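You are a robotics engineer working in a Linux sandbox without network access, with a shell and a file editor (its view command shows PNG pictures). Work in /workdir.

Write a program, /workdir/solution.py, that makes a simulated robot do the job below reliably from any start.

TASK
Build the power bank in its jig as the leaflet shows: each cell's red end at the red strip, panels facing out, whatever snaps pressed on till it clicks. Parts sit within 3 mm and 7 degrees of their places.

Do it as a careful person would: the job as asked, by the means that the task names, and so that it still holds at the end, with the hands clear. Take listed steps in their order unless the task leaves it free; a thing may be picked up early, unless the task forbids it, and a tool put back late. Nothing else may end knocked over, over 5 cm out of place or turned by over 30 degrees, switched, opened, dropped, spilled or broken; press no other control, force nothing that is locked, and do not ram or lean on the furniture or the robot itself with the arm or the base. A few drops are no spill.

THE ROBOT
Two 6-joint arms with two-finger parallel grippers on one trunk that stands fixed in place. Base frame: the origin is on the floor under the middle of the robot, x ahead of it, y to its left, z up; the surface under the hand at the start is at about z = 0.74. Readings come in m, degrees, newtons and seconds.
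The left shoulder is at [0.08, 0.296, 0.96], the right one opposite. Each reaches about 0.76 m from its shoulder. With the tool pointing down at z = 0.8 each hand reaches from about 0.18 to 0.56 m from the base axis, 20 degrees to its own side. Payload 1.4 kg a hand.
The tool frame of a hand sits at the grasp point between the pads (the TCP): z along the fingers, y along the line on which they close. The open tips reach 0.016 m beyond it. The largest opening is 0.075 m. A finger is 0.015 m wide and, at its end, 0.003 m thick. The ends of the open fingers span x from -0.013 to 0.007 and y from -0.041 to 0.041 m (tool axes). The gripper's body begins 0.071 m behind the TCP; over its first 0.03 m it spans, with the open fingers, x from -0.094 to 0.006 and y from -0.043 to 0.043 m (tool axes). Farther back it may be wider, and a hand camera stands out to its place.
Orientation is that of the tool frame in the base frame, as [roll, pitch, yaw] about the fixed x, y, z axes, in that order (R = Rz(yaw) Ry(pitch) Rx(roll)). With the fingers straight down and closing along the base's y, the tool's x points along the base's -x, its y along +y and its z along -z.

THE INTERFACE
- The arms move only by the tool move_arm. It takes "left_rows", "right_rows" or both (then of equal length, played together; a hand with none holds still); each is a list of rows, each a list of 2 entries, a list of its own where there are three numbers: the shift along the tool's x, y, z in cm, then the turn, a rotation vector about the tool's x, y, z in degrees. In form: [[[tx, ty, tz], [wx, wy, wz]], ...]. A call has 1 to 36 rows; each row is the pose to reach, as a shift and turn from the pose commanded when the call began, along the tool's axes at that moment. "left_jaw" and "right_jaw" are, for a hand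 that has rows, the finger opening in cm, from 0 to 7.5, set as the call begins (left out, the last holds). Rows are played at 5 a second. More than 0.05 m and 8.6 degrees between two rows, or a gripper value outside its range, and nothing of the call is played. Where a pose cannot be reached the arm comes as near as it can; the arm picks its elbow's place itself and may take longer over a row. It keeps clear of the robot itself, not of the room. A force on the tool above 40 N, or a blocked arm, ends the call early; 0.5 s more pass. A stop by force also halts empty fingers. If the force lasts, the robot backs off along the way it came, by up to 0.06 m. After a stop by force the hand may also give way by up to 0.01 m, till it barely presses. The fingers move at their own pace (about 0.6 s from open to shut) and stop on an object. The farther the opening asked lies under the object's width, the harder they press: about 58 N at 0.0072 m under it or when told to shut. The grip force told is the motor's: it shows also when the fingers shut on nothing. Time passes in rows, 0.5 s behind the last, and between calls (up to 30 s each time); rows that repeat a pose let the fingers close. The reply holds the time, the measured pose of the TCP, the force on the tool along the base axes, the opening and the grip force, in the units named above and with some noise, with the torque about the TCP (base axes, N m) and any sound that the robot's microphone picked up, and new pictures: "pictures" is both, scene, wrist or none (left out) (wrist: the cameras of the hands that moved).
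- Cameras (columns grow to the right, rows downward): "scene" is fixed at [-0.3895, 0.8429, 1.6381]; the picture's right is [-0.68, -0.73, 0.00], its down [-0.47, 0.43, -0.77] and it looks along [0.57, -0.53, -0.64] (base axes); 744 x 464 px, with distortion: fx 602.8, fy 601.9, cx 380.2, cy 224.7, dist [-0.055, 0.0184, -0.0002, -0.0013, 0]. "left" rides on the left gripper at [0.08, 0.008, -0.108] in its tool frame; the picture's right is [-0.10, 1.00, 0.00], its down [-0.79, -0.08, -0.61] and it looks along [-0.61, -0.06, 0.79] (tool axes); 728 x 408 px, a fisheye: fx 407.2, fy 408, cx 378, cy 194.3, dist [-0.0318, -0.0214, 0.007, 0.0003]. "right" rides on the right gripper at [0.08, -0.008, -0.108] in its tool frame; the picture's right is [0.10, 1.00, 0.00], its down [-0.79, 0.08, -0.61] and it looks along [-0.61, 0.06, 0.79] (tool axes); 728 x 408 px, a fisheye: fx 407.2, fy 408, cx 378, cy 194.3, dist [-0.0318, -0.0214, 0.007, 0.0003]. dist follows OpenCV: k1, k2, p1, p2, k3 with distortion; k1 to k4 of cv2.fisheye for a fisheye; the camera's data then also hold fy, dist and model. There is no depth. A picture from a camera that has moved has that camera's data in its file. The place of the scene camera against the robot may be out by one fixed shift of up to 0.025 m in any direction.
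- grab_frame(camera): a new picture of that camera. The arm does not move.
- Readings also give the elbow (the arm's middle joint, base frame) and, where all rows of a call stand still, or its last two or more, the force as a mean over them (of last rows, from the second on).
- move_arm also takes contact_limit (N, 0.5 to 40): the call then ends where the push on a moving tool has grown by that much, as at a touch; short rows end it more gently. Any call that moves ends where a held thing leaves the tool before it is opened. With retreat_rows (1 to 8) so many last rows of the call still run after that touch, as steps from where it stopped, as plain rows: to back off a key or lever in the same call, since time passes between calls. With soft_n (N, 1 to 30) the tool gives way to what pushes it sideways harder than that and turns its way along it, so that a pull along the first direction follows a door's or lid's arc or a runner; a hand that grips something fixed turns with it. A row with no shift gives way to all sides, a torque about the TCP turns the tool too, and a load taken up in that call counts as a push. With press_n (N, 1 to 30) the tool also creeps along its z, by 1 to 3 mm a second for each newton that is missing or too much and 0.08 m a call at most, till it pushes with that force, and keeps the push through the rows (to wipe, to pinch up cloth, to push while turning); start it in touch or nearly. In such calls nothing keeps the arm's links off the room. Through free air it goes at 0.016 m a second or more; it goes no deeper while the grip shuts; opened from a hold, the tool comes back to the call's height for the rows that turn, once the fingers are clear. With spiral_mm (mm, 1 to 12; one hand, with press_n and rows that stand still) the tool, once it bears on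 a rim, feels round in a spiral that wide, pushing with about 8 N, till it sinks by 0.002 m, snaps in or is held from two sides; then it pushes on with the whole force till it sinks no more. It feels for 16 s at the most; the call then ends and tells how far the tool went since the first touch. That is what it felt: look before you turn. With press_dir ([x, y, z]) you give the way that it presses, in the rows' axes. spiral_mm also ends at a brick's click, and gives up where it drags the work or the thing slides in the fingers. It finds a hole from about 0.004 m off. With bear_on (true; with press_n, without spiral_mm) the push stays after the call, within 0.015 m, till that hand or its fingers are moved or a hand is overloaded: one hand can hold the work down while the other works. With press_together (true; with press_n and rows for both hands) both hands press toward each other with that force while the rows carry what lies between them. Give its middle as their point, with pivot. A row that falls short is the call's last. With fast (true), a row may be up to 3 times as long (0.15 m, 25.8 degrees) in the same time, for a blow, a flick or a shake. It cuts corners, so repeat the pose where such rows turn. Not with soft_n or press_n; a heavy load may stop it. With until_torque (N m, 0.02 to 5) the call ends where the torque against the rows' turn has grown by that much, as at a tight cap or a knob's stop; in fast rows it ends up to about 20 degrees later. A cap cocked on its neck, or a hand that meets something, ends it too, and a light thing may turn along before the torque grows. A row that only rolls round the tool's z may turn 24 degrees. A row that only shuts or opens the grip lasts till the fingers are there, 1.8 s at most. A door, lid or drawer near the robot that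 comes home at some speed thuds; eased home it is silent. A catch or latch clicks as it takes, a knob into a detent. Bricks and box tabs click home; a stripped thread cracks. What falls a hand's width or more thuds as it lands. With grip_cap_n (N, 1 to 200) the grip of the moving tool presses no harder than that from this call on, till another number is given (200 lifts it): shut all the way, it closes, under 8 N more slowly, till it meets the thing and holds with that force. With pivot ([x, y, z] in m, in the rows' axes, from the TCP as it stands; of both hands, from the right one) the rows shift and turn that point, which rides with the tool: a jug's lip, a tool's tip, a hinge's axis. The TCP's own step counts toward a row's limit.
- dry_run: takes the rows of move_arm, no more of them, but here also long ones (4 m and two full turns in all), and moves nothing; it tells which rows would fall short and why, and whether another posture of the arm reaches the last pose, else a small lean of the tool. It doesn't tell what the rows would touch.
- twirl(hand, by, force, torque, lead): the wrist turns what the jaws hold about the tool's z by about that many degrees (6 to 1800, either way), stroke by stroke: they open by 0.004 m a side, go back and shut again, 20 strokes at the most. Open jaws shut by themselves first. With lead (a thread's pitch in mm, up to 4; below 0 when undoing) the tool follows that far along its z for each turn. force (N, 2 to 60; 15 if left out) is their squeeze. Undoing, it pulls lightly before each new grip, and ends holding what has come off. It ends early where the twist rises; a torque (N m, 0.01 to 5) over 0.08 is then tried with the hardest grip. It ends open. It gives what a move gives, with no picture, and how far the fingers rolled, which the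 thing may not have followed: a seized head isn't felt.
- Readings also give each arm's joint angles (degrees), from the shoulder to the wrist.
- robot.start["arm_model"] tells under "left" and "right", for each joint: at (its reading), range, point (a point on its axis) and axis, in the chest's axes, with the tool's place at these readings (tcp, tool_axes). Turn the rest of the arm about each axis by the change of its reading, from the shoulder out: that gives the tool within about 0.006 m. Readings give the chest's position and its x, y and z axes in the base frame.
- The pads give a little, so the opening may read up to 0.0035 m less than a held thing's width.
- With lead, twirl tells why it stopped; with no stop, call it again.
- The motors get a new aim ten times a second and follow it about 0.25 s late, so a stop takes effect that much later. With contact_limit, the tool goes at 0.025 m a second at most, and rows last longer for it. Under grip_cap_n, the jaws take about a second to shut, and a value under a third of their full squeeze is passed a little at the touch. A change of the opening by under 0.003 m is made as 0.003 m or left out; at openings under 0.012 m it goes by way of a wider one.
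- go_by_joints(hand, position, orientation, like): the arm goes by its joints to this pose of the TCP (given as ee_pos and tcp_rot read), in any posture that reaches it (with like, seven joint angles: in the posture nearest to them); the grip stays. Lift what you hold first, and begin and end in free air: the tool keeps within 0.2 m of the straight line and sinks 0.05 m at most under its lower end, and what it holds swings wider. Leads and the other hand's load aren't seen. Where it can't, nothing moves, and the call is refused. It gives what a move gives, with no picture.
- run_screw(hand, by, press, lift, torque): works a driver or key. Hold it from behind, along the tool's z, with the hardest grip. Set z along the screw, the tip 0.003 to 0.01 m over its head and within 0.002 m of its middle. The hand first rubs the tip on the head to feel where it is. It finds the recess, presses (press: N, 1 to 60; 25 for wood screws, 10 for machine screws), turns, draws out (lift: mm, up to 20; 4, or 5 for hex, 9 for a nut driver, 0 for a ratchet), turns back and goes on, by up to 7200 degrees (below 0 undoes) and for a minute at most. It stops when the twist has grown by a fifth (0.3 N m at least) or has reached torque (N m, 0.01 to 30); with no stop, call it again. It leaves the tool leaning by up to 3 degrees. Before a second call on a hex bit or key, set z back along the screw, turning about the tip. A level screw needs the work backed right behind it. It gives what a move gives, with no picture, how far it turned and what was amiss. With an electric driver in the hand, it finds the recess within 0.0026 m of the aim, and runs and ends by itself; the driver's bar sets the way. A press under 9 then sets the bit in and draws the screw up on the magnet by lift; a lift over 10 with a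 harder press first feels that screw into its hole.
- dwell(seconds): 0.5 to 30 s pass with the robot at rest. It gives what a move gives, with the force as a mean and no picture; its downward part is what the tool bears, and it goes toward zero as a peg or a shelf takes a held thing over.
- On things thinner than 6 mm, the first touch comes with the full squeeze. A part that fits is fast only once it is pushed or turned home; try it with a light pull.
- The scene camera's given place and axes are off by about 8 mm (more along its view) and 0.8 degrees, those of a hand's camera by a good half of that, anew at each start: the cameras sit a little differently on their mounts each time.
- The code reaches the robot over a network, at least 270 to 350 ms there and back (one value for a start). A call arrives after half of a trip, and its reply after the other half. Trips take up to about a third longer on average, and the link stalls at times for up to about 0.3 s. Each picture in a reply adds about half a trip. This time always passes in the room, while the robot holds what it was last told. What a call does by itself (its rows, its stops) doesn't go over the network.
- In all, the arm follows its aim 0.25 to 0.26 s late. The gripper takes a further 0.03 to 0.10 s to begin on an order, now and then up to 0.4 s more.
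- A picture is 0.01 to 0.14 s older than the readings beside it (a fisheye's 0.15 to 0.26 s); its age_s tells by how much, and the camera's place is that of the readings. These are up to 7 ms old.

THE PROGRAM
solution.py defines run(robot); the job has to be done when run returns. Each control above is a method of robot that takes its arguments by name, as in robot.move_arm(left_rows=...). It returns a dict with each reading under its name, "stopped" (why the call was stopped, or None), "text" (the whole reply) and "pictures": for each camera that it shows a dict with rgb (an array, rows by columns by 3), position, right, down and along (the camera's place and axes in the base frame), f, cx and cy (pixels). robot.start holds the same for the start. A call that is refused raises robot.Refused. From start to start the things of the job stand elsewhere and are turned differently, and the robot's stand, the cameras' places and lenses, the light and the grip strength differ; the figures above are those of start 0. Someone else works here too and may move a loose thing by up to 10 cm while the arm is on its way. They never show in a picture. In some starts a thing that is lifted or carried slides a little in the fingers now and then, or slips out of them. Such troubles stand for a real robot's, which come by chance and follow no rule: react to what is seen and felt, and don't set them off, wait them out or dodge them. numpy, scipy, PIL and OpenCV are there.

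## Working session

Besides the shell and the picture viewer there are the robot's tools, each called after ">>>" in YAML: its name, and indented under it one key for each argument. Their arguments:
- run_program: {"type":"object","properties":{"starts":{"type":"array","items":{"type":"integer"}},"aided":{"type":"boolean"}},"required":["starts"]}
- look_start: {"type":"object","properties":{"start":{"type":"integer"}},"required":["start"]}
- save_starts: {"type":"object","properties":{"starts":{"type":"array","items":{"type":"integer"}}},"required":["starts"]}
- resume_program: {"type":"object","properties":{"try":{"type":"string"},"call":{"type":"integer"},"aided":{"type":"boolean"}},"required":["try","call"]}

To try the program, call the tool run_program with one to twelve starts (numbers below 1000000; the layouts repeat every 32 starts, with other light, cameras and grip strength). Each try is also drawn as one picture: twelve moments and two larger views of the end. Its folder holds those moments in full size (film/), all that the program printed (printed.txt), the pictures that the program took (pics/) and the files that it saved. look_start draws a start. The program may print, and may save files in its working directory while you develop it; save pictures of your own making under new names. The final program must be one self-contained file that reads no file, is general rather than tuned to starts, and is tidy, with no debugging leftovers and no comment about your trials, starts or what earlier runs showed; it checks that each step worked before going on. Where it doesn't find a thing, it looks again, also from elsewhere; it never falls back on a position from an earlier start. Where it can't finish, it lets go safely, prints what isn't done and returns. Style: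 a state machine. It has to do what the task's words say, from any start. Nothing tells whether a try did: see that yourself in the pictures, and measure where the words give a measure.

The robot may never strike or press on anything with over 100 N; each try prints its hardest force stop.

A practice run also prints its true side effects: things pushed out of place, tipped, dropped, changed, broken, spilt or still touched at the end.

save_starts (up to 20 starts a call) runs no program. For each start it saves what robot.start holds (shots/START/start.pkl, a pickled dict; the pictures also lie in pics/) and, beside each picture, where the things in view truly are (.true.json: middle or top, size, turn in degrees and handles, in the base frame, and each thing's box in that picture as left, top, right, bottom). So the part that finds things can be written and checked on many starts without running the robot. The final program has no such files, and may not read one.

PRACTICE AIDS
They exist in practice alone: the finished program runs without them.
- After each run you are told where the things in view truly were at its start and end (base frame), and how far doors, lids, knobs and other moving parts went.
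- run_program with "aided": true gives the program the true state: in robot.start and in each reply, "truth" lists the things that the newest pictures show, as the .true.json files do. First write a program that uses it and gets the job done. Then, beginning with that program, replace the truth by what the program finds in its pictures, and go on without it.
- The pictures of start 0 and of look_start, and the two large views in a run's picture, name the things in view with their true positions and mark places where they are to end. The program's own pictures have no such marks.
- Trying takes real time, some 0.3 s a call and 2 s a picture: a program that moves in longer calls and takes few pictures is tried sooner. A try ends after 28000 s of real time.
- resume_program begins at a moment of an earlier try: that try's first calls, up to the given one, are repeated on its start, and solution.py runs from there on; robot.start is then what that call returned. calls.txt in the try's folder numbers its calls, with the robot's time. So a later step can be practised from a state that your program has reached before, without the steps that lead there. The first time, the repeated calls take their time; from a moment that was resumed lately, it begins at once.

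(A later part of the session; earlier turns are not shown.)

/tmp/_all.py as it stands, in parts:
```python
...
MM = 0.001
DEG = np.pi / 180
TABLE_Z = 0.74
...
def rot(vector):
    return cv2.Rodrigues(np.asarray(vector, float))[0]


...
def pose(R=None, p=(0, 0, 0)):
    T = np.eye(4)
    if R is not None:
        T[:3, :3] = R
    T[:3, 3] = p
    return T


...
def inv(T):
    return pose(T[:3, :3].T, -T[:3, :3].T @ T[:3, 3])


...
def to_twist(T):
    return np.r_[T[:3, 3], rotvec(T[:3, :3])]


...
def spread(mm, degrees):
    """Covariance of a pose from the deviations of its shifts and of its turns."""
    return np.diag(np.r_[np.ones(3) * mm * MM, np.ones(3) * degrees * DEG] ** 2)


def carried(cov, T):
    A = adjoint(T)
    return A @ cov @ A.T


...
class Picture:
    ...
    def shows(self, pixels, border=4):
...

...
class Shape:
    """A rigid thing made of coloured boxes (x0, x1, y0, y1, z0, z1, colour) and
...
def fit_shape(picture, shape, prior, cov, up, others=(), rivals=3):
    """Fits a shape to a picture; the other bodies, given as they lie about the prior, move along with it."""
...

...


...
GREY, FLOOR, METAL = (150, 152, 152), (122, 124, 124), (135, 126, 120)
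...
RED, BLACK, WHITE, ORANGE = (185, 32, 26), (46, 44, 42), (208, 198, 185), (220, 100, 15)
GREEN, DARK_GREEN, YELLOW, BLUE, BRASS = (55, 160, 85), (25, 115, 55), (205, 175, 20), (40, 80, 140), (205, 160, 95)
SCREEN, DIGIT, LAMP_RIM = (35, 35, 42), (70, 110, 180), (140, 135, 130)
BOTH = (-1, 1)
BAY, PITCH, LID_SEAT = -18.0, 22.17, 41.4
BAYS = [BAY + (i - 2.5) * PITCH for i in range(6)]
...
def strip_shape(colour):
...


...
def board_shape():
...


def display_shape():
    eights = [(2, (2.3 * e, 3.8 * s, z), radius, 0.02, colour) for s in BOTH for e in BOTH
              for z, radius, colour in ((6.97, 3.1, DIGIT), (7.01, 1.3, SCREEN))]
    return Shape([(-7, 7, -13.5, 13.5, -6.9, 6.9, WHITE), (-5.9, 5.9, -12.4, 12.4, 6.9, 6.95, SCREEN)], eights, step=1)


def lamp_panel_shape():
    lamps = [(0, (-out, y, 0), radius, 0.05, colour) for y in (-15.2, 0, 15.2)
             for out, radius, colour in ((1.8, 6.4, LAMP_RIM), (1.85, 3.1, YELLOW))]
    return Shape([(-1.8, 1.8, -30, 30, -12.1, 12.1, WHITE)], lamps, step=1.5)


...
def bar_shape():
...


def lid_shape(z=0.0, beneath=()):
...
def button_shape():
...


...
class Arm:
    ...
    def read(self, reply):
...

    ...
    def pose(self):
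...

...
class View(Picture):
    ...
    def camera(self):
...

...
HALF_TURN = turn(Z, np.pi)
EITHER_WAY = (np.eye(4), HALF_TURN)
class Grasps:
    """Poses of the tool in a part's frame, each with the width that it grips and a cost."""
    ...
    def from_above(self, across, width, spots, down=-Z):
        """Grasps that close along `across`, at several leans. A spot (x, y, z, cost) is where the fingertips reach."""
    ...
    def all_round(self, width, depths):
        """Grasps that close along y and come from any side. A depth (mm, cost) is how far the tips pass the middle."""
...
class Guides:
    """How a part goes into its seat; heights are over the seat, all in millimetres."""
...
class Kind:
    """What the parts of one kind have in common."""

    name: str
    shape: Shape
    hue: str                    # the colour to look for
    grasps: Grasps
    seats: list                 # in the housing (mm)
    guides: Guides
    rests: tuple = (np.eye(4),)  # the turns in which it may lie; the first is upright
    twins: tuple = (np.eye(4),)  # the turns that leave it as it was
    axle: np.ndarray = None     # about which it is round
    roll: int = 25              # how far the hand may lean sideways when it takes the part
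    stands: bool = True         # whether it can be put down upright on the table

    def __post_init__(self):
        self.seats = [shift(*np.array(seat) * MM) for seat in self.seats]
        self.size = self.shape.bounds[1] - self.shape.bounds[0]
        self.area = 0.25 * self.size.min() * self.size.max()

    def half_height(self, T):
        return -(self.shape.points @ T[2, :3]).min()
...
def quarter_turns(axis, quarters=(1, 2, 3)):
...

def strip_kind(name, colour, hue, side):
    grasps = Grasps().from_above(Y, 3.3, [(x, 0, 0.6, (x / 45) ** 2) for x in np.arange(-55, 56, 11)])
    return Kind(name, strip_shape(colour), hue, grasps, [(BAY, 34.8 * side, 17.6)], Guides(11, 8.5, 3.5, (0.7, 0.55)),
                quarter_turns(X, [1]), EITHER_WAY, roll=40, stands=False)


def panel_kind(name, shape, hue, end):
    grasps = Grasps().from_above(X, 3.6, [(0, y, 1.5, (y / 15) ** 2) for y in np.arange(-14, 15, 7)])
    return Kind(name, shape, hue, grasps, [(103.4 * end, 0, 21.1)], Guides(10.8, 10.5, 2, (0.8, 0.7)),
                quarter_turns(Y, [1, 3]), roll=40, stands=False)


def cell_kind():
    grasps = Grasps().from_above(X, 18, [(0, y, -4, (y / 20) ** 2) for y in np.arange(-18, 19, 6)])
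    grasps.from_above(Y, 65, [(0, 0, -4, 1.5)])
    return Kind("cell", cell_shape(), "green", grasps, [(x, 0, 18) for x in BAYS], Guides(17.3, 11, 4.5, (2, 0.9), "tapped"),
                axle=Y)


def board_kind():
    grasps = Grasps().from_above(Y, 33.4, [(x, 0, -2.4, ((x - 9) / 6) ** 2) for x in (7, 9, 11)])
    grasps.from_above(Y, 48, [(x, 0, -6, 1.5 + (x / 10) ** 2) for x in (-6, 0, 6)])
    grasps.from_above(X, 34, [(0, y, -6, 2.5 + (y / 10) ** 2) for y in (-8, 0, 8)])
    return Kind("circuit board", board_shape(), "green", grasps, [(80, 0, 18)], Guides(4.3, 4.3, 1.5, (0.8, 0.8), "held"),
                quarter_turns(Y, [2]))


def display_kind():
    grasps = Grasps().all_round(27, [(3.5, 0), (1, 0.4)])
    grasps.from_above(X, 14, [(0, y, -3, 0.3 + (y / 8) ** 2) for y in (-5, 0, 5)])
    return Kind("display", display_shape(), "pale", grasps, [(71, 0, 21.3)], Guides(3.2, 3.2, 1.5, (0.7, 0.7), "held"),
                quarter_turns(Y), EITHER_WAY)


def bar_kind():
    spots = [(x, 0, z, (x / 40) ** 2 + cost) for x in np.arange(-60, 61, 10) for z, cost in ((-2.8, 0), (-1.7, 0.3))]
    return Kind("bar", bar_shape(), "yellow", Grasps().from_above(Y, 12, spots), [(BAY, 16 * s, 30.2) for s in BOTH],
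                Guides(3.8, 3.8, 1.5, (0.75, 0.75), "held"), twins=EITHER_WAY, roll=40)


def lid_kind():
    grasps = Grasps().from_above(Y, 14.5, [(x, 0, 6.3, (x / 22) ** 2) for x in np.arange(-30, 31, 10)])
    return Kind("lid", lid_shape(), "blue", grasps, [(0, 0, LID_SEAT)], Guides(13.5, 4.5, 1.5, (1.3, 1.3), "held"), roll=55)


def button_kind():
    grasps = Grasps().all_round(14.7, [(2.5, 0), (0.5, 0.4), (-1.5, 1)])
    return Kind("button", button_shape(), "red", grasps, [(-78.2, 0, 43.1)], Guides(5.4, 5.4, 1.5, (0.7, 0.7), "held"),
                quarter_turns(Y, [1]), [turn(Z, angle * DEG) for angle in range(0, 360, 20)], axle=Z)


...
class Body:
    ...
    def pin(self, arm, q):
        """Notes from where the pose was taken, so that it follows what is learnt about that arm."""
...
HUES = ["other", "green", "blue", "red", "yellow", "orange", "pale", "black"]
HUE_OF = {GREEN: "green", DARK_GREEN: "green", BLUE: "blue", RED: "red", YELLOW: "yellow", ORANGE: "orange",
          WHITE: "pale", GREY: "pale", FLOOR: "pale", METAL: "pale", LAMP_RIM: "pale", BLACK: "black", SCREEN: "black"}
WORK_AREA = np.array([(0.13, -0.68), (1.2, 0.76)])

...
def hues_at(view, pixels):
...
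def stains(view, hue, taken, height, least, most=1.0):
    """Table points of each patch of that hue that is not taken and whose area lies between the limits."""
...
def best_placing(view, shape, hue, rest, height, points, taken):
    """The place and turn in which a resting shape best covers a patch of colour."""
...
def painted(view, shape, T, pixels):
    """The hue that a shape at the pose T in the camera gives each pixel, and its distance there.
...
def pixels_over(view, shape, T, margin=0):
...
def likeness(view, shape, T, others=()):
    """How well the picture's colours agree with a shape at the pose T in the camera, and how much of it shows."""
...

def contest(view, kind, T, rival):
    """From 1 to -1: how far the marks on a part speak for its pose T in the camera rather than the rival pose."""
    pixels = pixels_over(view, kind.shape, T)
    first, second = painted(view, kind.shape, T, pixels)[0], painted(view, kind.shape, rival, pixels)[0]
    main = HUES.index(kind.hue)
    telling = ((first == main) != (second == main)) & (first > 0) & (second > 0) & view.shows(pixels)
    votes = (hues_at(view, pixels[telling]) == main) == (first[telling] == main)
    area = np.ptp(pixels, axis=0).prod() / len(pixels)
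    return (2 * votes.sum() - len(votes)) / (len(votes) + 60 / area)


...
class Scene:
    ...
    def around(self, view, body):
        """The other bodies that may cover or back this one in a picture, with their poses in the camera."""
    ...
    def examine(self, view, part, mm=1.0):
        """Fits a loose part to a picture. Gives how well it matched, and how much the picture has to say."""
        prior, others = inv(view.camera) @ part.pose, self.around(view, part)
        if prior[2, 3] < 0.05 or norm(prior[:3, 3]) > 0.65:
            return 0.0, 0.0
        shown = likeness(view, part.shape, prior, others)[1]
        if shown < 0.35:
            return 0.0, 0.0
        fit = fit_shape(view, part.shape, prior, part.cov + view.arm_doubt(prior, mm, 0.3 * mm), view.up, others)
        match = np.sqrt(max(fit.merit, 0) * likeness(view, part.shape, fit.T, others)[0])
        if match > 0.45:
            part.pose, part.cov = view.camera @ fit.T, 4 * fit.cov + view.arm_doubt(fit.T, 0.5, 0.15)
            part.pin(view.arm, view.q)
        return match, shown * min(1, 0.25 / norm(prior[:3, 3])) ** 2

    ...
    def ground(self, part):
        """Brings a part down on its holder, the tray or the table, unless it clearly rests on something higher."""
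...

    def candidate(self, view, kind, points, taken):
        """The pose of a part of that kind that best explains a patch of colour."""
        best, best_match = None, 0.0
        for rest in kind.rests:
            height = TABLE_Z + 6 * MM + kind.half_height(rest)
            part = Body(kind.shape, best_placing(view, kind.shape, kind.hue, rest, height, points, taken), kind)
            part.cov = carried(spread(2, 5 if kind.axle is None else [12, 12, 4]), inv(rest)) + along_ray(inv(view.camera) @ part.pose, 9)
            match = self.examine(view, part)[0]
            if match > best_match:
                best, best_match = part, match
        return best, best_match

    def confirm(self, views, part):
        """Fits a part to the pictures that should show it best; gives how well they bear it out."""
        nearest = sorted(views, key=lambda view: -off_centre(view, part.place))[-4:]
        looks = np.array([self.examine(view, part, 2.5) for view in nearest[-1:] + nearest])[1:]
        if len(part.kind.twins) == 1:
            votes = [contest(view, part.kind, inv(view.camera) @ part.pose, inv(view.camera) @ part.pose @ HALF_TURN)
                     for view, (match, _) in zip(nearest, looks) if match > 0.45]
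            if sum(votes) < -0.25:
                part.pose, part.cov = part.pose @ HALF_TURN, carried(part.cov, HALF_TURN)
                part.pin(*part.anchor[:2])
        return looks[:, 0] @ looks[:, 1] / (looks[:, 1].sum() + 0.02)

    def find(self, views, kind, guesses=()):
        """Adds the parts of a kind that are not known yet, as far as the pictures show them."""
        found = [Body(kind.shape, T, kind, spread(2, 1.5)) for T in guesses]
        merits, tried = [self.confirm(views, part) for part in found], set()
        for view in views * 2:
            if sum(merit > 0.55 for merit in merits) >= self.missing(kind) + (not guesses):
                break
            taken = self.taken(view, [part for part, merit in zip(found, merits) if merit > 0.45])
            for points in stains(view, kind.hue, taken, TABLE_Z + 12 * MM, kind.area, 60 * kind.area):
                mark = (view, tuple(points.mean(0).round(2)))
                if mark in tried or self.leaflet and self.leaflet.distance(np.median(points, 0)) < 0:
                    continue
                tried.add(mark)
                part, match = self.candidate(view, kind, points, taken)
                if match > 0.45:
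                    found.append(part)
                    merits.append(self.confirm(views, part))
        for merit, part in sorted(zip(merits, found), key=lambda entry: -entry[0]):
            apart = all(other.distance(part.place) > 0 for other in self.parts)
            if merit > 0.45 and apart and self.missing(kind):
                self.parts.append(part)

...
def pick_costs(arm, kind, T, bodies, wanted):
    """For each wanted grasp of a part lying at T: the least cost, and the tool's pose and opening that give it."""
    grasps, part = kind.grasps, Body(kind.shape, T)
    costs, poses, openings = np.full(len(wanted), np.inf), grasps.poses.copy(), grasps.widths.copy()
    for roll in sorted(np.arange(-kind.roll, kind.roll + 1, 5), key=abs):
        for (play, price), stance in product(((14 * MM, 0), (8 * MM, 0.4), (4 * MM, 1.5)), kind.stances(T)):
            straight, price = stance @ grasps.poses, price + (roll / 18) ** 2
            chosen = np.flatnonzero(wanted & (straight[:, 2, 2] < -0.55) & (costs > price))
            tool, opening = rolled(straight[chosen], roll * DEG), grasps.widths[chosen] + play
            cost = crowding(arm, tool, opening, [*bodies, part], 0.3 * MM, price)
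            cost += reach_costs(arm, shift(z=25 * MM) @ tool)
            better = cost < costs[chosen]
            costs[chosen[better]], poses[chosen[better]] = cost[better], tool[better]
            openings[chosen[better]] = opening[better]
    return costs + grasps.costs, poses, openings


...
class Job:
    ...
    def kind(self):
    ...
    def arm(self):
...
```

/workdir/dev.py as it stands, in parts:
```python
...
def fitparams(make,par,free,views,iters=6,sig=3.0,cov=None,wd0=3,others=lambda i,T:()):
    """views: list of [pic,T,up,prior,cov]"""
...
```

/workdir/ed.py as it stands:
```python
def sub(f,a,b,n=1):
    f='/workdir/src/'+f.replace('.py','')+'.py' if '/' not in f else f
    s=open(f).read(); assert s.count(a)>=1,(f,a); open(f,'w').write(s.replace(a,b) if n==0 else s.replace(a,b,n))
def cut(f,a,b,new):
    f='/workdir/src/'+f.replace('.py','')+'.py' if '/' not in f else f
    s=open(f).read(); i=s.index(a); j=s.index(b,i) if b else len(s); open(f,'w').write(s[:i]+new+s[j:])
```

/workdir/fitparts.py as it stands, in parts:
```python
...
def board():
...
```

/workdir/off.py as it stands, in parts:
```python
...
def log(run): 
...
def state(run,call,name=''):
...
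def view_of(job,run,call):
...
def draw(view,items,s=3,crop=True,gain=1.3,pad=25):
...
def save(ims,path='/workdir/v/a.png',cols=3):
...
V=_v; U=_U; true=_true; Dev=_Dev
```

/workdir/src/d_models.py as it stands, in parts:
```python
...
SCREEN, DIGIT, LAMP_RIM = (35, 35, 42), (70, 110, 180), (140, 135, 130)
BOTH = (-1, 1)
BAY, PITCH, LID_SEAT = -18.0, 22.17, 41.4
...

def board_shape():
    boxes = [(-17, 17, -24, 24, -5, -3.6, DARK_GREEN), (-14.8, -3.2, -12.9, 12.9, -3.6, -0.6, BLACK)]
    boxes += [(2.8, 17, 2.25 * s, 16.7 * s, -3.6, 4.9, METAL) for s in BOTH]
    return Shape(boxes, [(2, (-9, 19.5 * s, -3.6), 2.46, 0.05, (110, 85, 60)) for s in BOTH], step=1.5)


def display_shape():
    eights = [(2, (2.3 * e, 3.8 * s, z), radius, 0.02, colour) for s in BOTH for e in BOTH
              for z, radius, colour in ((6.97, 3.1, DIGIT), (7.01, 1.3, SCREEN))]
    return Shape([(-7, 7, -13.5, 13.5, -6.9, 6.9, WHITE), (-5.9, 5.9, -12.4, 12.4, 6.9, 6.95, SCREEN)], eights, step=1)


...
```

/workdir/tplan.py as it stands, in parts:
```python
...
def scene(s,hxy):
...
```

View /workdir/v/a.png

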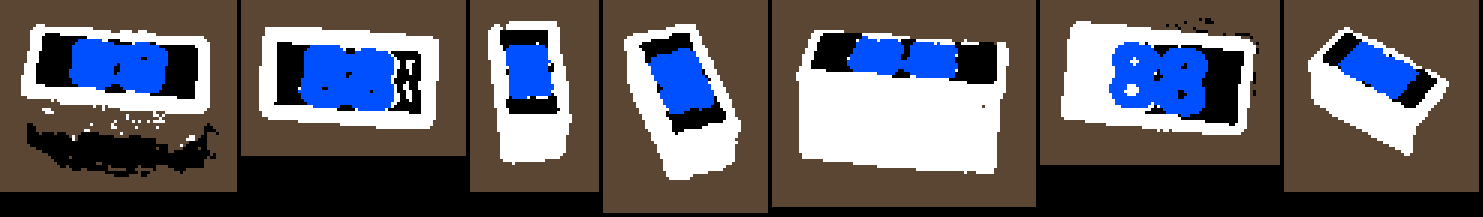

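```bash
cd /workdir; python3 - <<'E'
from ed import *
sub('d_models','SCREEN, DIGIT, LAMP_RIM = (35, 35, 42), (70, 110, 180), (140, 135, 130)','SCREEN, GLOW, DIGIT, LAMP_RIM = (35, 35, 42), (35, 37, 48), (70, 110, 180), (140, 135, 130)')
cut('d_models','    eights = [','\n\ndef lamp_panel','''    eights = [(2, (1.95 * e, 3.67 * s, z), radius, 0.02, colour) for s in BOTH for e in BOTH
              for z, radius, colour in ((7.0, 2.88, DIGIT), (7.04, 1.08, GLOW))]
    return Shape([(-7, 7, -13.5, 13.5, -6.9, 6.9, WHITE), (-5.67, 5.67, -12.14, 12.14, 6.9, 6.93, SCREEN),
                  (-5, 5, -7, 7, 6.93, 6.96, GLOW)], eights, step=1)
''')
sub('h_find','BLUE: "blue", RED: "red", YELLOW: "yellow", ORANGE: "orange",\n          WHITE','BLUE: "blue", GLOW: "blue", DIGIT: "blue", RED: "red",\n          YELLOW: "yellow", ORANGE: "orange", WHITE')
sub('h_find','METAL: "pale", LAMP_RIM','METAL: "pale",\n          LAMP_RIM')
cut('h_find','def contest(',None,'''def contest(view, shape, T, rival):
    """From 1 to -1: how far the marks on a shape speak for its pose T in the camera rather than the rival pose."""
    pixels = pixels_over(view, shape, T)
    hues = np.array([painted(view, shape, at, pixels)[0] for at in (T, rival)])
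    marks = (hues > 0) & (hues != HUES.index("pale")) & (hues[0] != hues[1]) & view.shows(pixels)
    votes = (np.where(hues == hues_at(view, pixels), 1, -1) * marks).sum(1)
    return (votes[0] - votes[1]) / (marks.sum() + 100 * len(pixels) / np.ptp(pixels, axis=0).prod())
''')
cut('i_scene','        if len(part.kind.twins) == 1:\n            votes','        return looks[:, 0] @','''        self.orient([view for view, (match, _) in zip(nearest, looks) if match > 0.45], part)
''')
sub('i_scene','''    def confirm(self, views, part):''','''    def orient(self, views, part):
        """Turns a part into another pose of the same outline, if the pictures show its marks that way."""
        seen = [(view, inv(view.camera) @ part.pose) for view in views]
        votes = [sum(contest(view, part.shape, T, T @ flip) for view, T in seen) for flip in part.kind.flips]
        if min(votes, default=0) < -0.25:
            flip = part.kind.flips[np.argmin(votes)]
            part.pose, part.cov = part.pose @ flip, carried(part.cov, inv(flip))
            part.pin(*part.anchor[:2])

    def confirm(self, views, part):''')
sub('i_scene','''        if match > 0.45:
            self.ground(part)''','''        if match > 0.45:
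            self.orient([view], part)
            self.ground(part)''')
sub('i_scene','''            for points in stains(view, kind.hue, taken, TABLE_Z + 12 * MM, kind.area, 60 * kind.area):
''','''            for hue, points in [(hue, points) for hue in kind.hues
                                for points in stains(view, hue, taken, TABLE_Z + 12 * MM, kind.area, 60 * kind.area)]:
''')
sub('i_scene','self.candidate(view, kind, points, taken)','self.candidate(view, kind, hue, points, taken)')
sub('i_scene','def candidate(self, view, kind, points, taken)','def candidate(self, view, kind, hue, points, taken)')
sub('i_scene','best_placing(view, kind.shape, kind.hue, rest','best_placing(view, kind.shape, hue, rest')
sub('g_parts','''    hue: str                    # the colour to look for''','''    hues: list                  # the colours to look for''')
sub('g_parts','''    axle: np.ndarray = None ''','''    flips: tuple = ()           # the turns that leave its outline as it was, but not its marks
    axle: np.ndarray = None ''')
sub('g_parts','strip_shape(colour), hue, grasps','strip_shape(colour), [hue], grasps')
sub('g_parts','Kind(name, shape, hue, grasps, [(103.4 * end, 0, 21.1)], Guides(10.8, 10.5, 2, (0.8, 0.7)),\n                quarter_turns(Y, [1, 3]), roll','Kind(name, shape, [hue], grasps, [(103.4 * end, 0, 21.1)], Guides(10.8, 10.5, 2, (0.8, 0.7)),\n                quarter_turns(Y, [1, 3]), flips=[HALF_TURN], roll')
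sub('g_parts','"green", grasps, [(x, 0, 18) for x in BAYS], Guides(17.3, 11, 4.5, (2, 0.9), "tapped"),\n                axle=Y','["green"], grasps, [(x, 0, 18) for x in BAYS], Guides(17.3, 11, 4.5, (2, 0.9), "tapped"),\n                flips=[HALF_TURN], axle=Y')
cut('g_parts','def board_kind','def bar_kind','''def board_kind():
    grasps = Grasps().from_above(Y, 33.4, [(x, 0, -1.6, ((x - 9) / 6) ** 2) for x in (7, 9, 11)])
    grasps.from_above(Y, 48, [(x, 0, -6, 1.5 + (x / 10) ** 2) for x in (-6, 0, 6)])
    return Kind("circuit board", board_shape(), ["green"], grasps, [(80, 0, 18)], Guides(4.3, 4.3, 0, (0.8, 0.8)),
                quarter_turns(Y, [2]), flips=[HALF_TURN], play=9 * MM)


def display_kind():
    grasps = Grasps().all_round(27, [(3.5, 0), (1, 0.4)])
    grasps.from_above(X, 14, [(0, y, -3, 0.3 + (y / 8) ** 2) for y in (-5, 0, 5)])
    return Kind("display", display_shape(), ["blue", "pale"], grasps, [(71, 0, 24.3)], Guides(0, 0, 0, (1.5, 1.5), "held"),
                quarter_turns(Y, [1, 3, 2]), EITHER_WAY, quarter_turns(Y, [1, 3, 2])[1:])


''')
sub('g_parts','bar_shape(), "yellow",','bar_shape(), ["yellow"],')
sub('g_parts','lid_shape(), "blue", grasps, [(0, 0, LID_SEAT)], Guides(13.5, 4.5, 1.5, (1.3, 1.3), "held"), roll=55)','lid_shape(), ["blue"], grasps, [(0, 0, LID_SEAT)], Guides(13.5, 4.5, 1.5, (1.3, 1.3), "held"),\n                flips=[HALF_TURN], roll=55)')
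sub('g_parts','button_shape(), "red",','button_shape(), ["red"],')
sub('g_parts','''    stands: bool = True ''','''    play: float = 14 * MM       # how much wider than the part the fingers best open
    stands: bool = True ''')
sub('j_plan','((14 * MM, 0), (8 * MM, 0.4), (4 * MM, 1.5))','((kind.play, 0), (0.6 * kind.play, 0.4), (4 * MM, 1.5))')
E
grep -n "\.hue\b" src/*.py
cat > t2.py <<'E'
from off import *
import re
def cases(name):
    for run in sorted(os.listdir('runs')):
        if run<'017': continue
        for f in sorted(glob.glob(f'runs/{run}/st/*_take.pkl')):
            c=int(os.path.basename(f)[:4]); B=[int(os.path.basename(g)[:4]) for g in sorted(glob.glob(f'runs/{run}/st/*_bring.pkl'))]
            B=[b for b in B if c<b<c+16]
            if not B: continue
            j=state(run,B[0],'bring')
            if j.part.kind.name!=name: continue
            P=log(run)[1]
            for k in [k for k in P if k>B[0]][:2]: yield run,k,state(run,B[0],'bring')
if __name__=='__main__':
  ims=[]
  for run,k,j in cases(sys.argv[1]):
    v=view_of(j,run,k); arm=v.arm; part=j.part; part.pose=arm.held; sh=part.kind.shape
    prior,others=inv(arm.grasp@arm.mount),j.scene.around(v,part)
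    out=[]
    for up in (v.up,-0.5*v.up,0*v.up):
        f=fit_shape(v,sh,prior,arm.grasp_cov,up,others); out.append(f"{f.score:.2f} n{f.count} "+V(to_twist(inv(prior)@f.T)*U))
        if up is not v.up and up.any(): ims.append(draw(v,[(sh,f.T,others)],3.5,pad=8,gain=2))
    print(run,k,' | '.join(out))
  save(ims,cols=4)
E
python3 t2.py display
```

```text
017_start1 100 0.27 n208 -0.1 -0.0 1.2 -0.5 3.5 -0.2 | 0.49 n224 0.1 -0.0 1.4 -0.6 3.0 -0.4 | 0.47 n203 0.2 -0.0 1.5 -0.5 3.5 -0.3
017_start1 103 0.24 n194 -0.2 -0.0 1.0 -0.3 2.8 -0.3 | 0.35 n170 -0.7 -0.1 0.5 -0.3 1.1 -0.2 | 0.37 n172 -0.4 -0.0 0.8 -0.3 2.5 -0.2
017_start17 141 0.35 n80 -0.4 -0.0 2.6 -0.1 2.0 0.0 | 0.36 n66 0.6 -0.1 -0.1 -0.1 -2.4 -0.0 | 0.47 n95 -0.3 0.0 2.7 -0.2 1.8 -0.0
017_start17 144 0.40 n72 -0.5 0.1 1.1 0.6 0.3 0.0 | 0.48 n97 -0.5 0.0 1.1 0.6 0.2 0.1 | 0.46 n62 -0.5 0.1 1.1 0.8 0.2 0.1
017_start18 119 0.30 n68 0.3 -0.2 1.8 0.2 0.2 -0.1 | 0.54 n76 2.7 0.2 3.6 0.0 2.8 0.1 | 0.42 n64 2.7 0.3 3.6 0.0 2.8 0.1
017_start18 123 0.25 n35 3.0 0.1 4.1 -0.1 -0.4 0.1 | 0.53 n53 2.7 0.0 3.5 0.0 4.3 -0.0 | 0.40 n45 2.7 0.0 3.4 0.0 4.2 -0.0
017_start3 70 0.21 n199 -1.3 0.1 0.5 -0.0 0.2 0.0 | 0.46 n213 -1.6 0.0 0.2 -0.1 -0.9 -0.1 | 0.41 n193 -1.5 0.1 0.4 -0.0 0.3 0.0
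017_start3 74 0.16 n186 -1.1 0.1 0.6 -0.0 0.4 -0.0 | 0.24 n190 -2.0 -0.0 -0.1 -0.1 -1.2 -0.2 | 0.25 n193 -1.9 0.0 -0.0 0.0 0.6 -0.0
```

View /workdir/v/a.png

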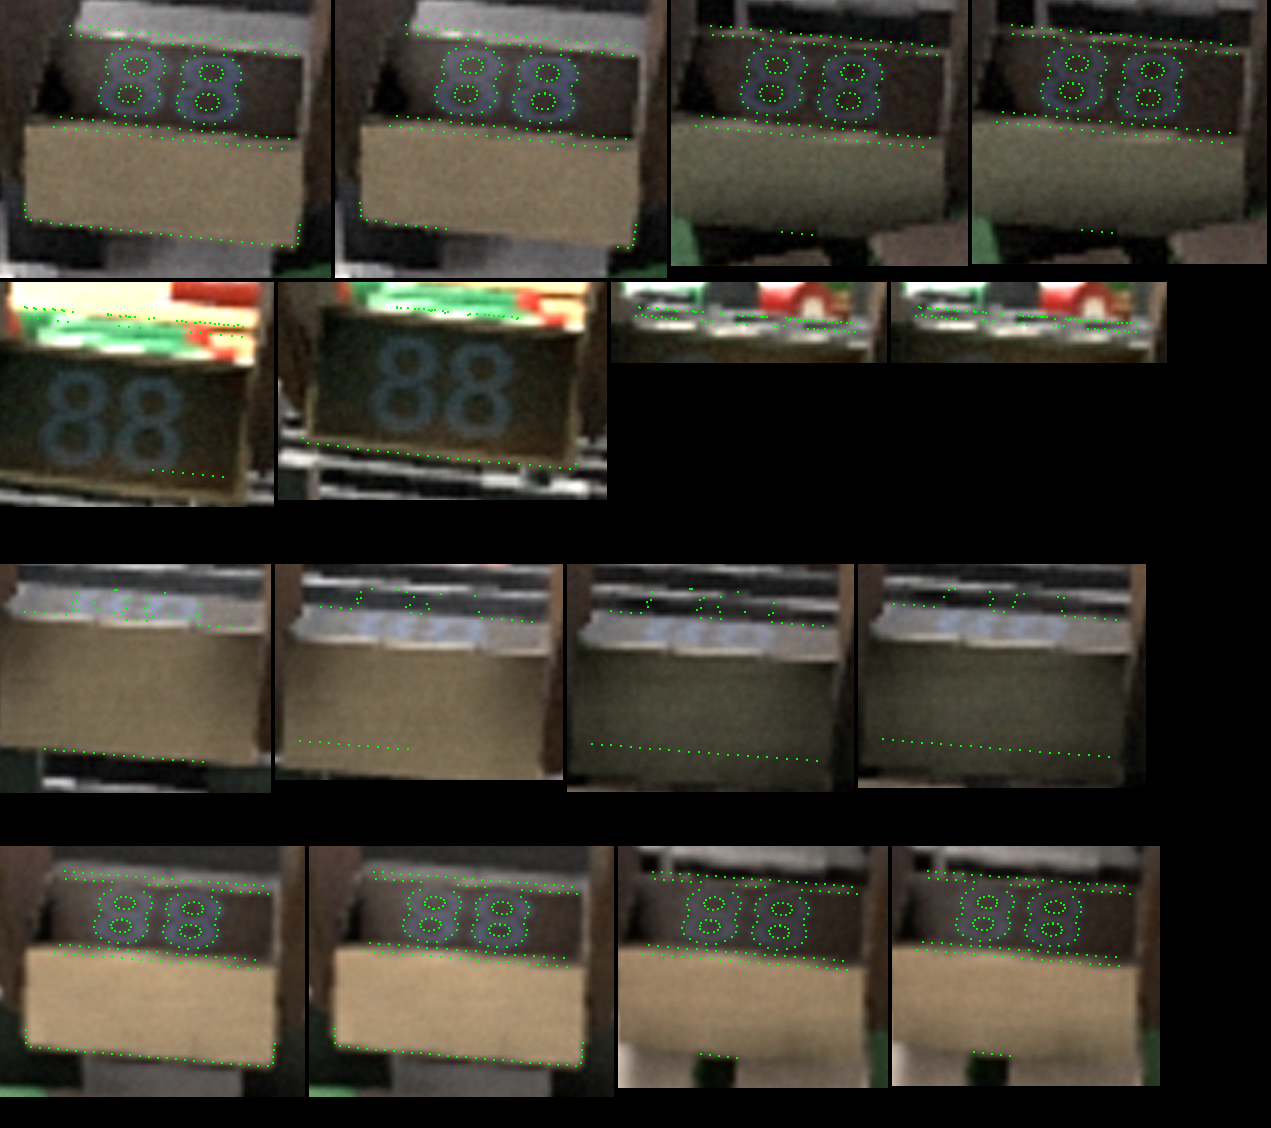

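```bash
cd /workdir; sed -i 's/if up is not v.up and up.any(): ims/if len(out)==1: ims/' t2.py; for k in "circuit board" "lamp panel" "port panel"; do echo $k; python3 t2.py "$k"; cp v/a.png "v/${k:0:4}.png"; done; grep -v "fit \|settle" runs/017_start1/trace.txt | grep -A22 "CHOOSE port" | cut -c1-130 | head -40;  grep "peek" runs/017_start*/trace.txt | cut -c1-120
```

```text
circuit board
017_start1 42 0.37 n222 -0.1 0.7 1.3 0.3 -0.1 -0.1 | 0.34 n189 -0.0 0.2 2.1 -0.6 -0.3 -0.1 | 0.37 n162 -0.2 1.0 1.2 -0.2 0.3 -0.1
017_start1 46 0.27 n225 -0.1 0.7 1.3 0.7 -0.2 -0.0 | 0.20 n187 -0.1 0.6 1.5 -1.2 0.0 0.1 | 0.21 n166 -0.0 1.0 1.8 1.8 -0.3 -0.1
017_start17 33 0.26 n251 0.2 0.1 0.8 0.2 0.5 -0.5 | 0.28 n226 0.2 0.1 1.0 0.4 3.2 -0.3 | 0.27 n212 0.2 0.1 0.7 0.4 0.8 -0.3
017_start17 35 0.26 n236 0.0 0.1 1.0 0.3 0.9 -0.4 | 0.27 n217 0.0 0.2 1.7 0.3 2.8 0.2 | 0.27 n195 0.0 0.1 1.1 0.4 1.1 -0.1
017_start17 91 0.29 n290 0.4 0.1 0.0 -0.8 -1.2 -0.5 | 0.33 n249 0.9 0.0 0.1 -0.4 -0.8 -0.8 | 0.35 n230 0.6 -0.0 0.0 -0.3 0.4 -0.8
017_start17 95 0.20 n255 0.3 0.0 0.1 -0.3 -2.2 -0.5 | 0.16 n220 0.5 0.1 0.2 0.3 0.1 -0.3 | 0.17 n201 0.7 0.0 -0.0 0.3 0.3 -0.4
017_start18 41 0.31 n221 1.4 -0.0 0.7 0.7 4.2 -0.1 | 0.33 n220 0.7 -0.1 0.2 0.5 5.1 0.1 | 0.34 n185 0.6 -0.1 0.2 0.5 5.2 0.2
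017_start18 43 0.31 n206 1.5 0.0 -0.2 0.7 0.1 -0.1 | 0.28 n208 1.1 0.0 0.4 0.6 4.3 -0.1 | 0.28 n185 1.0 0.0 0.3 0.7 4.5 -0.1
017_start3 22 0.29 n231 -1.4 -0.1 -1.4 -0.6 0.8 0.1 | 0.39 n198 -0.6 -0.2 -0.2 -0.5 -0.7 -0.1 | 0.37 n176 -0.8 -0.2 -0.5 -0.4 -0.2 -0.0
017_start3 25 0.17 n230 -0.9 -0.1 -0.6 -0.8 2.8 -0.2 | 0.26 n199 -0.4 -0.2 -0.2 -0.4 -1.7 0.0 | 0.24 n175 -0.5 -0.2 -0.1 -0.4 0.2 0.0
lamp panel
017_start1 145 0.65 n22 -0.2 0.1 0.5 -0.3 -0.0 -0.0 | 0.70 n48 -0.2 0.9 0.4 -1.0 0.2 0.4 | 0.82 n41 -0.2 0.8 0.1 0.6 0.1 0.4
017_start1 149 0.62 n25 -0.3 0.5 0.4 0.3 0.4 -0.3 | 0.67 n50 -0.2 0.9 0.4 -0.7 0.2 0.4 | 0.78 n41 -0.2 0.8 0.2 0.7 0.2 0.4
port panel
017_start1 169 0.31 n47 0.1 1.7 0.9 0.6 -0.1 -0.5 | 0.51 n50 0.1 1.7 0.9 0.2 -0.5 -0.5 | 0.51 n36 0.1 1.7 0.8 0.3 -0.6 -0.5
017_start1 173 0.29 n52 0.1 0.7 1.0 -1.0 -0.3 -0.1 | 0.57 n50 0.0 1.8 0.8 0.1 -0.4 -0.5 | 0.53 n39 0.0 1.8 0.8 0.1 -0.4 -0.5
[161] CHOOSE port panel right cost 0.4 final roll 0 pitch 7 at 0 -1 18 open 17.6 t=429 0s
[163]   reexamine 0.54 0.69 d 0.9 -0.0 1.1 -0.4 -1.2 0.0 
[163]   reexamine 0.51 0.69 d 1.7 -5.7 9.3 -6.0 -1.9 0.6 
[163] inspect port panel right cost 0.4 final roll -1 pitch 7 at 0 -1 18 open 17.6 true 344 -209 760 y-68 t0 (est 343.0 -208.8 760
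[167]   grip 0.0 -> 2.8 F 58.1
[169]   measure True -1.1 1.6 29.2 -0.3 true 472 -13 791 y-90 t0 (est 472.5 -12.5 790.0)
[173]   measure True 0.8 -1.9 13.9 -0.1 true 470 -15 775 y-90 t0 (est 469.2 -14.7 774.8)
[174]   hop 0.4 -0.8 11.8 -0.0 p=0.01 mean -0.0 -0.3 0.9 0.0 F [5.1, 2.3, 6.2]
[175]   hop -0.9 1.8 12.0 -0.1 p=0.00 mean -0.1 -0.4 1.1 0.0 F [2.3, 0.6, 4.3]
[176]   hop 0.3 0.1 11.4 0.0 p=0.00 mean -0.2 -0.5 1.0 0.0 F [-1.3, -1.3, 3.3]
[177]   hop -1.7 1.3 12.5 -0.0 p=0.00 mean -0.1 -0.6 1.2 0.0 F [8.7, 5.5, 4.2]
[178]   hop 0.3 -2.2 11.1 -0.0 p=0.00 mean -0.2 -0.4 1.1 0.0 F [5.8, 2.6, 6.3]
[178] ** insert -> bring setbacks 0.5 true 470 -15 773 y-90 t1 (est 469.2 -14.7 774.8)
[179]   measure True 1.5 0.9 29.3 -0.7 true 473 -14 790 y-90 t1 (est 472.4 -13.8 789.8)
[182]   measure True 0.2 0.9 17.6 -0.5 true 473 -12 778 y-89 t1 (est 472.4 -11.8 778.2)
[183]   hop 0.0 -0.4 12.7 -0.1 p=0.00 mean -0.1 -0.5 1.2 0.0 F [0.9, 0.6, 5.8]
[184]   hop 0.8 -1.1 12.6 -0.1 p=0.00 mean -0.2 -0.4 1.3 0.0 F [-1.0, -0.9, 5.0]
[185]   hop -0.3 -0.1 12.5 -0.1 p=0.00 mean -0.1 -0.5 1.4 0.0 F [4.7, 3.1, 7.2]
[186]   hop 0.2 -2.2 12.7 -0.0 p=0.00 mean -0.0 -0.5 1.4 0.0 F [1.6, 0.6, 5.7]
[187]   hop -1.3 0.6 13.4 -0.1 p=0.00 mean 0.1 -0.7 1.6 -0.0 F [7.6, 4.4, 4.9]
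[187] ** insert -> bring setbacks 1.0 true 473 -11 774 y-89 t1 (est 472.4 -11.8 778.2)
[188]   measure True 0.5 -1.8 23.5 -0.3 true 470 -12 784 y-89 t1 (est 470.5 -12.8 784.1)
[192]   measure True -0.2 0.6 15.3 -0.1 true 473 -12 775 y-89 t1 (est 473.0 -12.6 775.9)
runs/017_start1/trace.txt:[89]   peek true 475 3 759 y-70 t10 (est 471.8 9.9 757.6)
runs/017_start1/trace.txt:[132]   peek true 466 16 763 y-93 t15 (est 469.3 19.4 761.3)
runs/017_start17/trace.txt:[131]   peek true 470 -89 758 y-92 t0 (est 469.8 -89.0 758.1)
runs/017_start18/trace.txt:[70]   peek true 424 -91 758 y-89 t0 (est 419.3 -90.6 758.0)
runs/017_start3/trace.txt:[54]   peek true 420 -90 758 y-90 t0 (est 418.9 -90.4 758.3)
```

```bash
cd /workdir; cat > t.py <<'E'
from off import *
import dev
ims=[];views=[]
for run in ['017_start3','017_start1','017_start18','017_start17']:
    tr=open(f'runs/{run}/trace.txt').read().split('\n')
    cs=[int(l[1:l.index(']')]) for l in tr if '] inspect circuit' in l][:1]+[int(l[1:l.index(']')]) for l in tr if 'peek true' in l][:1]
    for c in cs:
        j=state(run,c,'take'); v=view_of(j,run,c)
        t=[t for t in Dev.truth if 'board' in t['name']][0]; sh=j.kinds['circuit board'].shape
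        if t['tilt']>5: continue
        T=inv(v.camera)@pose(rot(Z*t['yaw']*DEG),t['centre']); j.part.pose=v.camera@T; ot=j.scene.around(v,j.part)
        f=fit_shape(v,sh,T,spread(3,2),v.up,ot); print(run,c,round(f.score,2),f.count,V(to_twist(inv(T)@f.T)*U),V(likeness(v,sh,f.T,ot),2))
        ims.append(draw(v,[(sh,f.T,ot)],3,pad=8)); views.append((v,f.T,ot))
save(ims,cols=4)
E
python3 t.py
```

```text
017_start3 15 0.36 291 0.6 -0.8 0.2 0.5 -0.5 -0.3 0.79 0.76
017_start3 54 0.28 245 1.0 -2.7 -0.7 -0.1 0.4 -0.4 0.86 0.76
017_start1 16 0.47 304 0.4 0.2 -1.3 0.4 -0.4 -0.5 0.92 0.78
017_start18 15 0.36 291 -0.5 -1.4 0.2 0.3 -0.5 0.1 0.67 0.77
017_start18 70 0.23 313 -1.0 -2.8 -0.6 0.3 -0.6 -0.6 0.66 0.73
017_start17 15 0.4 290 0.4 -1.1 -0.1 0.1 -0.6 -0.2 0.69 0.76
017_start17 131 0.32 258 0.4 -3.3 -1.3 -0.4 0.3 -0.4 0.89 0.63
```

View /workdir/v/a.png

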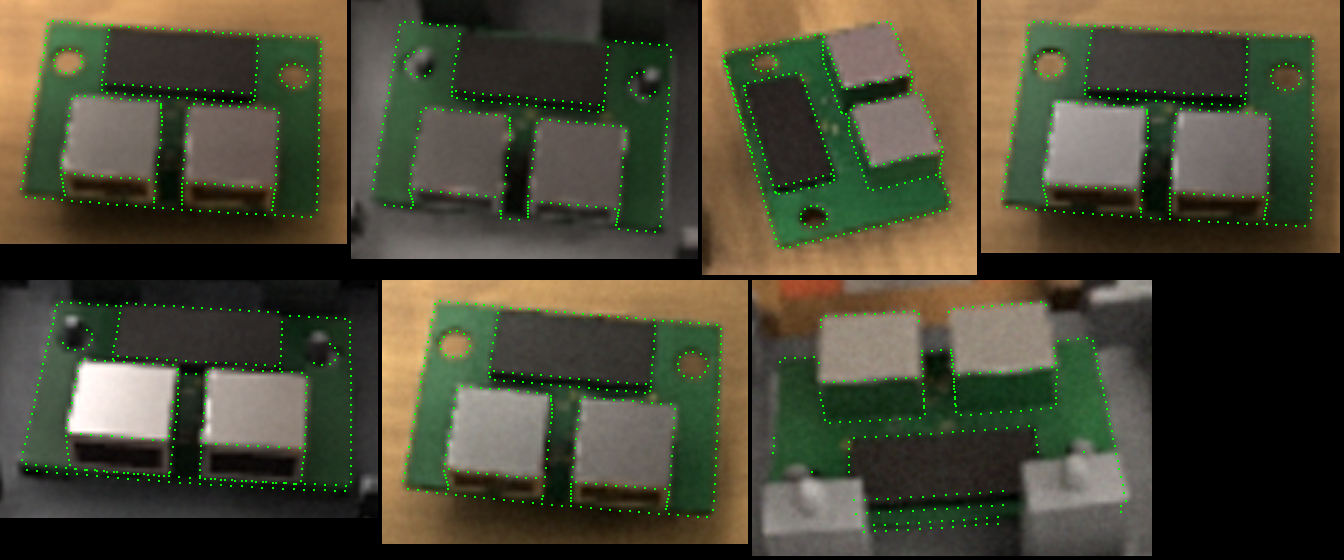

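```bash
cd /workdir; python3 - <<'E'
from ed import *
cut('d_models','def board_shape','\n\ndef display_shape','''def board_shape():
    """The sides of the ports mirror the board."""
    boxes = [(-17, 17, -24, 24, -5, -3.6, DARK_GREEN), (-14.8, -3.2, -12.9, 12.9, -3.6, -0.6, BLACK)]
    for s in BOTH:
        boxes += [(2.8, 16.95, 2.25 * s, 16.7 * s, -3.6, 4.85, MIRRORED), (2.8, 17, 2.25 * s, 16.7 * s, 4.85, 4.9, METAL),
                  (16.95, 17, 2.25 * s, 16.7 * s, -3.6, 4.85, MIRRORED_WOOD), (17, 17.05, 3.4 * s, 15.6 * s, -2.3, 3.2, HOLE)]
    return Shape(boxes, [(2, (-9, 19.5 * s, -3.6), 2.46, 0.05, (150, 110, 75)) for s in BOTH], step=1.5)
''')
sub('d_models','BOTH = (-1, 1)','MIRRORED, MIRRORED_WOOD, HOLE = (25, 80, 40), (130, 105, 85), (35, 25, 20)\nBOTH = (-1, 1)')
E
cat >> t.py <<'E'
for n in ('visible_edges','to_twist','inv','from_twist'): setattr(dev,n,globals()[n])
def make(p):
    boxes = [(-p['a'], p['a'], -p['b'], 24, -5, p['t'], DARK_GREEN), (p['s0'], p['s1'], -p['sy'], p['sy'], p['t'], p['sh'], BLACK)]
    for s in BOTH:
        boxes += [(p['p0'], p['p1']-.05, p['y0'] * s, p['y1'] * s, p['t'], p['ph']-.05, MIRRORED), (p['p0'], p['p1'], p['y0'] * s, p['y1'] * s, p['ph']-.05, p['ph'], METAL),
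                  (p['p1']-.05, p['p1'], p['y0'] * s, p['y1'] * s, p['t'], p['ph']-.05, MIRRORED_WOOD), (p['p1'], p['p1']+.05, 3.4 * s, 15.6 * s, p['h0'], p['h1'], HOLE)]
    return Shape(boxes, [(2, (p['hx'], p['hy'] * s, p['t']), p['hr'], 0.05, (150, 110, 75)) for s in BOTH], step=1.5)
P=dict(a=17,b=24,t=-3.6,s0=-14.8,s1=-3.2,sy=12.9,sh=-.6,p0=2.8,p1=17,y0=2.25,y1=16.7,ph=4.9,h0=-2.3,h1=3.2,hx=-9,hy=19.5,hr=2.46)
vs=[[v,T,v.up,T,spread(3,3)] for v,T,ot in views]
P=dev.fitparams(make,P,'a s0 s1 sy sh p0 p1 y0 y1 ph h0 h1 hx hy hr'.split(),vs,others=lambda i,T:views[i][2])
E
python3 t.py; python3 t2.py "circuit board"
```

```text
017_start3 15 0.39 404 0.5 -0.7 0.1 0.4 -0.8 -0.3 0.79 0.76
017_start3 54 0.27 310 1.0 -2.7 -0.7 -0.1 -0.4 -0.5 0.86 0.76
017_start1 16 0.53 400 0.4 0.2 -1.2 0.5 -0.6 -0.5 0.92 0.78
017_start18 15 0.39 403 -0.7 -1.4 0.0 0.2 -0.8 0.0 0.68 0.77
017_start18 70 0.33 454 -1.3 -2.9 -1.0 -0.0 -0.9 -0.4 0.66 0.73
017_start17 15 0.39 352 0.3 -1.1 -0.2 0.1 -1.1 -0.1 0.69 0.76
017_start17 131 0.42 338 0.6 -3.2 -1.4 -0.6 -0.2 -0.5 0.89 0.63
score 0.401 0.294 a=17.09 s0=-14.85 s1=-3.24 sy=13.00 sh=-0.94 p0=2.83 p1=16.97 y0=2.25 y1=16.76 ph=4.68 h0=-1.96(±0.3) h1=3.20 hx=-8.75 hy=19.54 hr=2.47
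017_start1 42 0.40 n278 -0.1 0.7 1.4 0.4 -0.0 -0.0 | 0.37 n227 -0.2 1.5 0.6 0.2 0.5 -0.0 | 0.41 n246 -0.2 1.4 0.7 0.1 0.5 0.0
017_start1 46 0.34 n281 -0.1 0.8 1.3 0.7 -0.1 0.0 | 0.27 n254 -0.1 1.9 0.9 2.7 0.2 -0.1 | 0.31 n252 -0.1 1.7 1.0 2.3 0.3 -0.1
017_start17 33 0.28 n320 0.1 0.1 1.0 0.2 -0.3 -0.6 | 0.35 n272 0.3 0.1 0.6 0.2 0.3 -0.7 | 0.34 n305 0.2 0.1 0.7 0.2 -0.1 -0.6
017_start17 35 0.30 n305 0.1 0.1 0.9 0.1 0.5 -0.5 | 0.37 n254 0.2 0.1 0.8 0.2 0.8 -0.5 | 0.37 n289 0.1 0.1 0.9 0.2 0.5 -0.5
017_start17 91 0.30 n353 0.6 0.1 -0.0 -0.8 -1.5 -0.5 | 0.32 n277 1.3 -0.0 -0.1 -0.5 -1.6 -0.8 | 0.34 n316 1.5 -0.0 -0.2 -0.6 -1.9 -0.8
017_start17 95 0.23 n321 0.4 0.0 0.0 -0.4 -2.3 -0.5 | 0.20 n248 0.9 -0.0 -0.3 -0.1 0.9 -0.6 | 0.22 n287 1.1 -0.0 -0.3 -0.0 -0.0 -0.5
017_start18 41 0.42 n371 1.1 -0.1 -0.0 0.8 2.2 -0.1 | 0.37 n362 0.8 -0.1 0.2 0.7 4.3 -0.1 | 0.38 n361 1.2 -0.1 0.3 0.8 3.2 -0.0
017_start18 43 0.40 n360 1.3 -0.0 -0.3 0.8 0.6 -0.2 | 0.35 n345 1.2 0.0 -0.2 0.9 1.6 -0.2 | 0.36 n362 1.2 -0.0 -0.0 0.9 2.0 -0.2
017_start3 22 0.26 n297 -1.2 -0.1 -1.2 -0.6 2.5 -0.1 | 0.39 n333 -1.0 -0.1 -0.7 -0.6 -0.5 -0.0 | 0.35 n298 -1.3 -0.1 -1.2 -0.3 1.2 0.1
017_start3 25 0.23 n307 -0.2 -0.0 0.4 -0.7 3.5 -0.2 | 0.28 n334 -0.7 -0.1 -0.5 -0.7 -1.4 0.1 | 0.20 n258 -0.6 -0.0 0.0 -0.7 3.8 -0.1
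```

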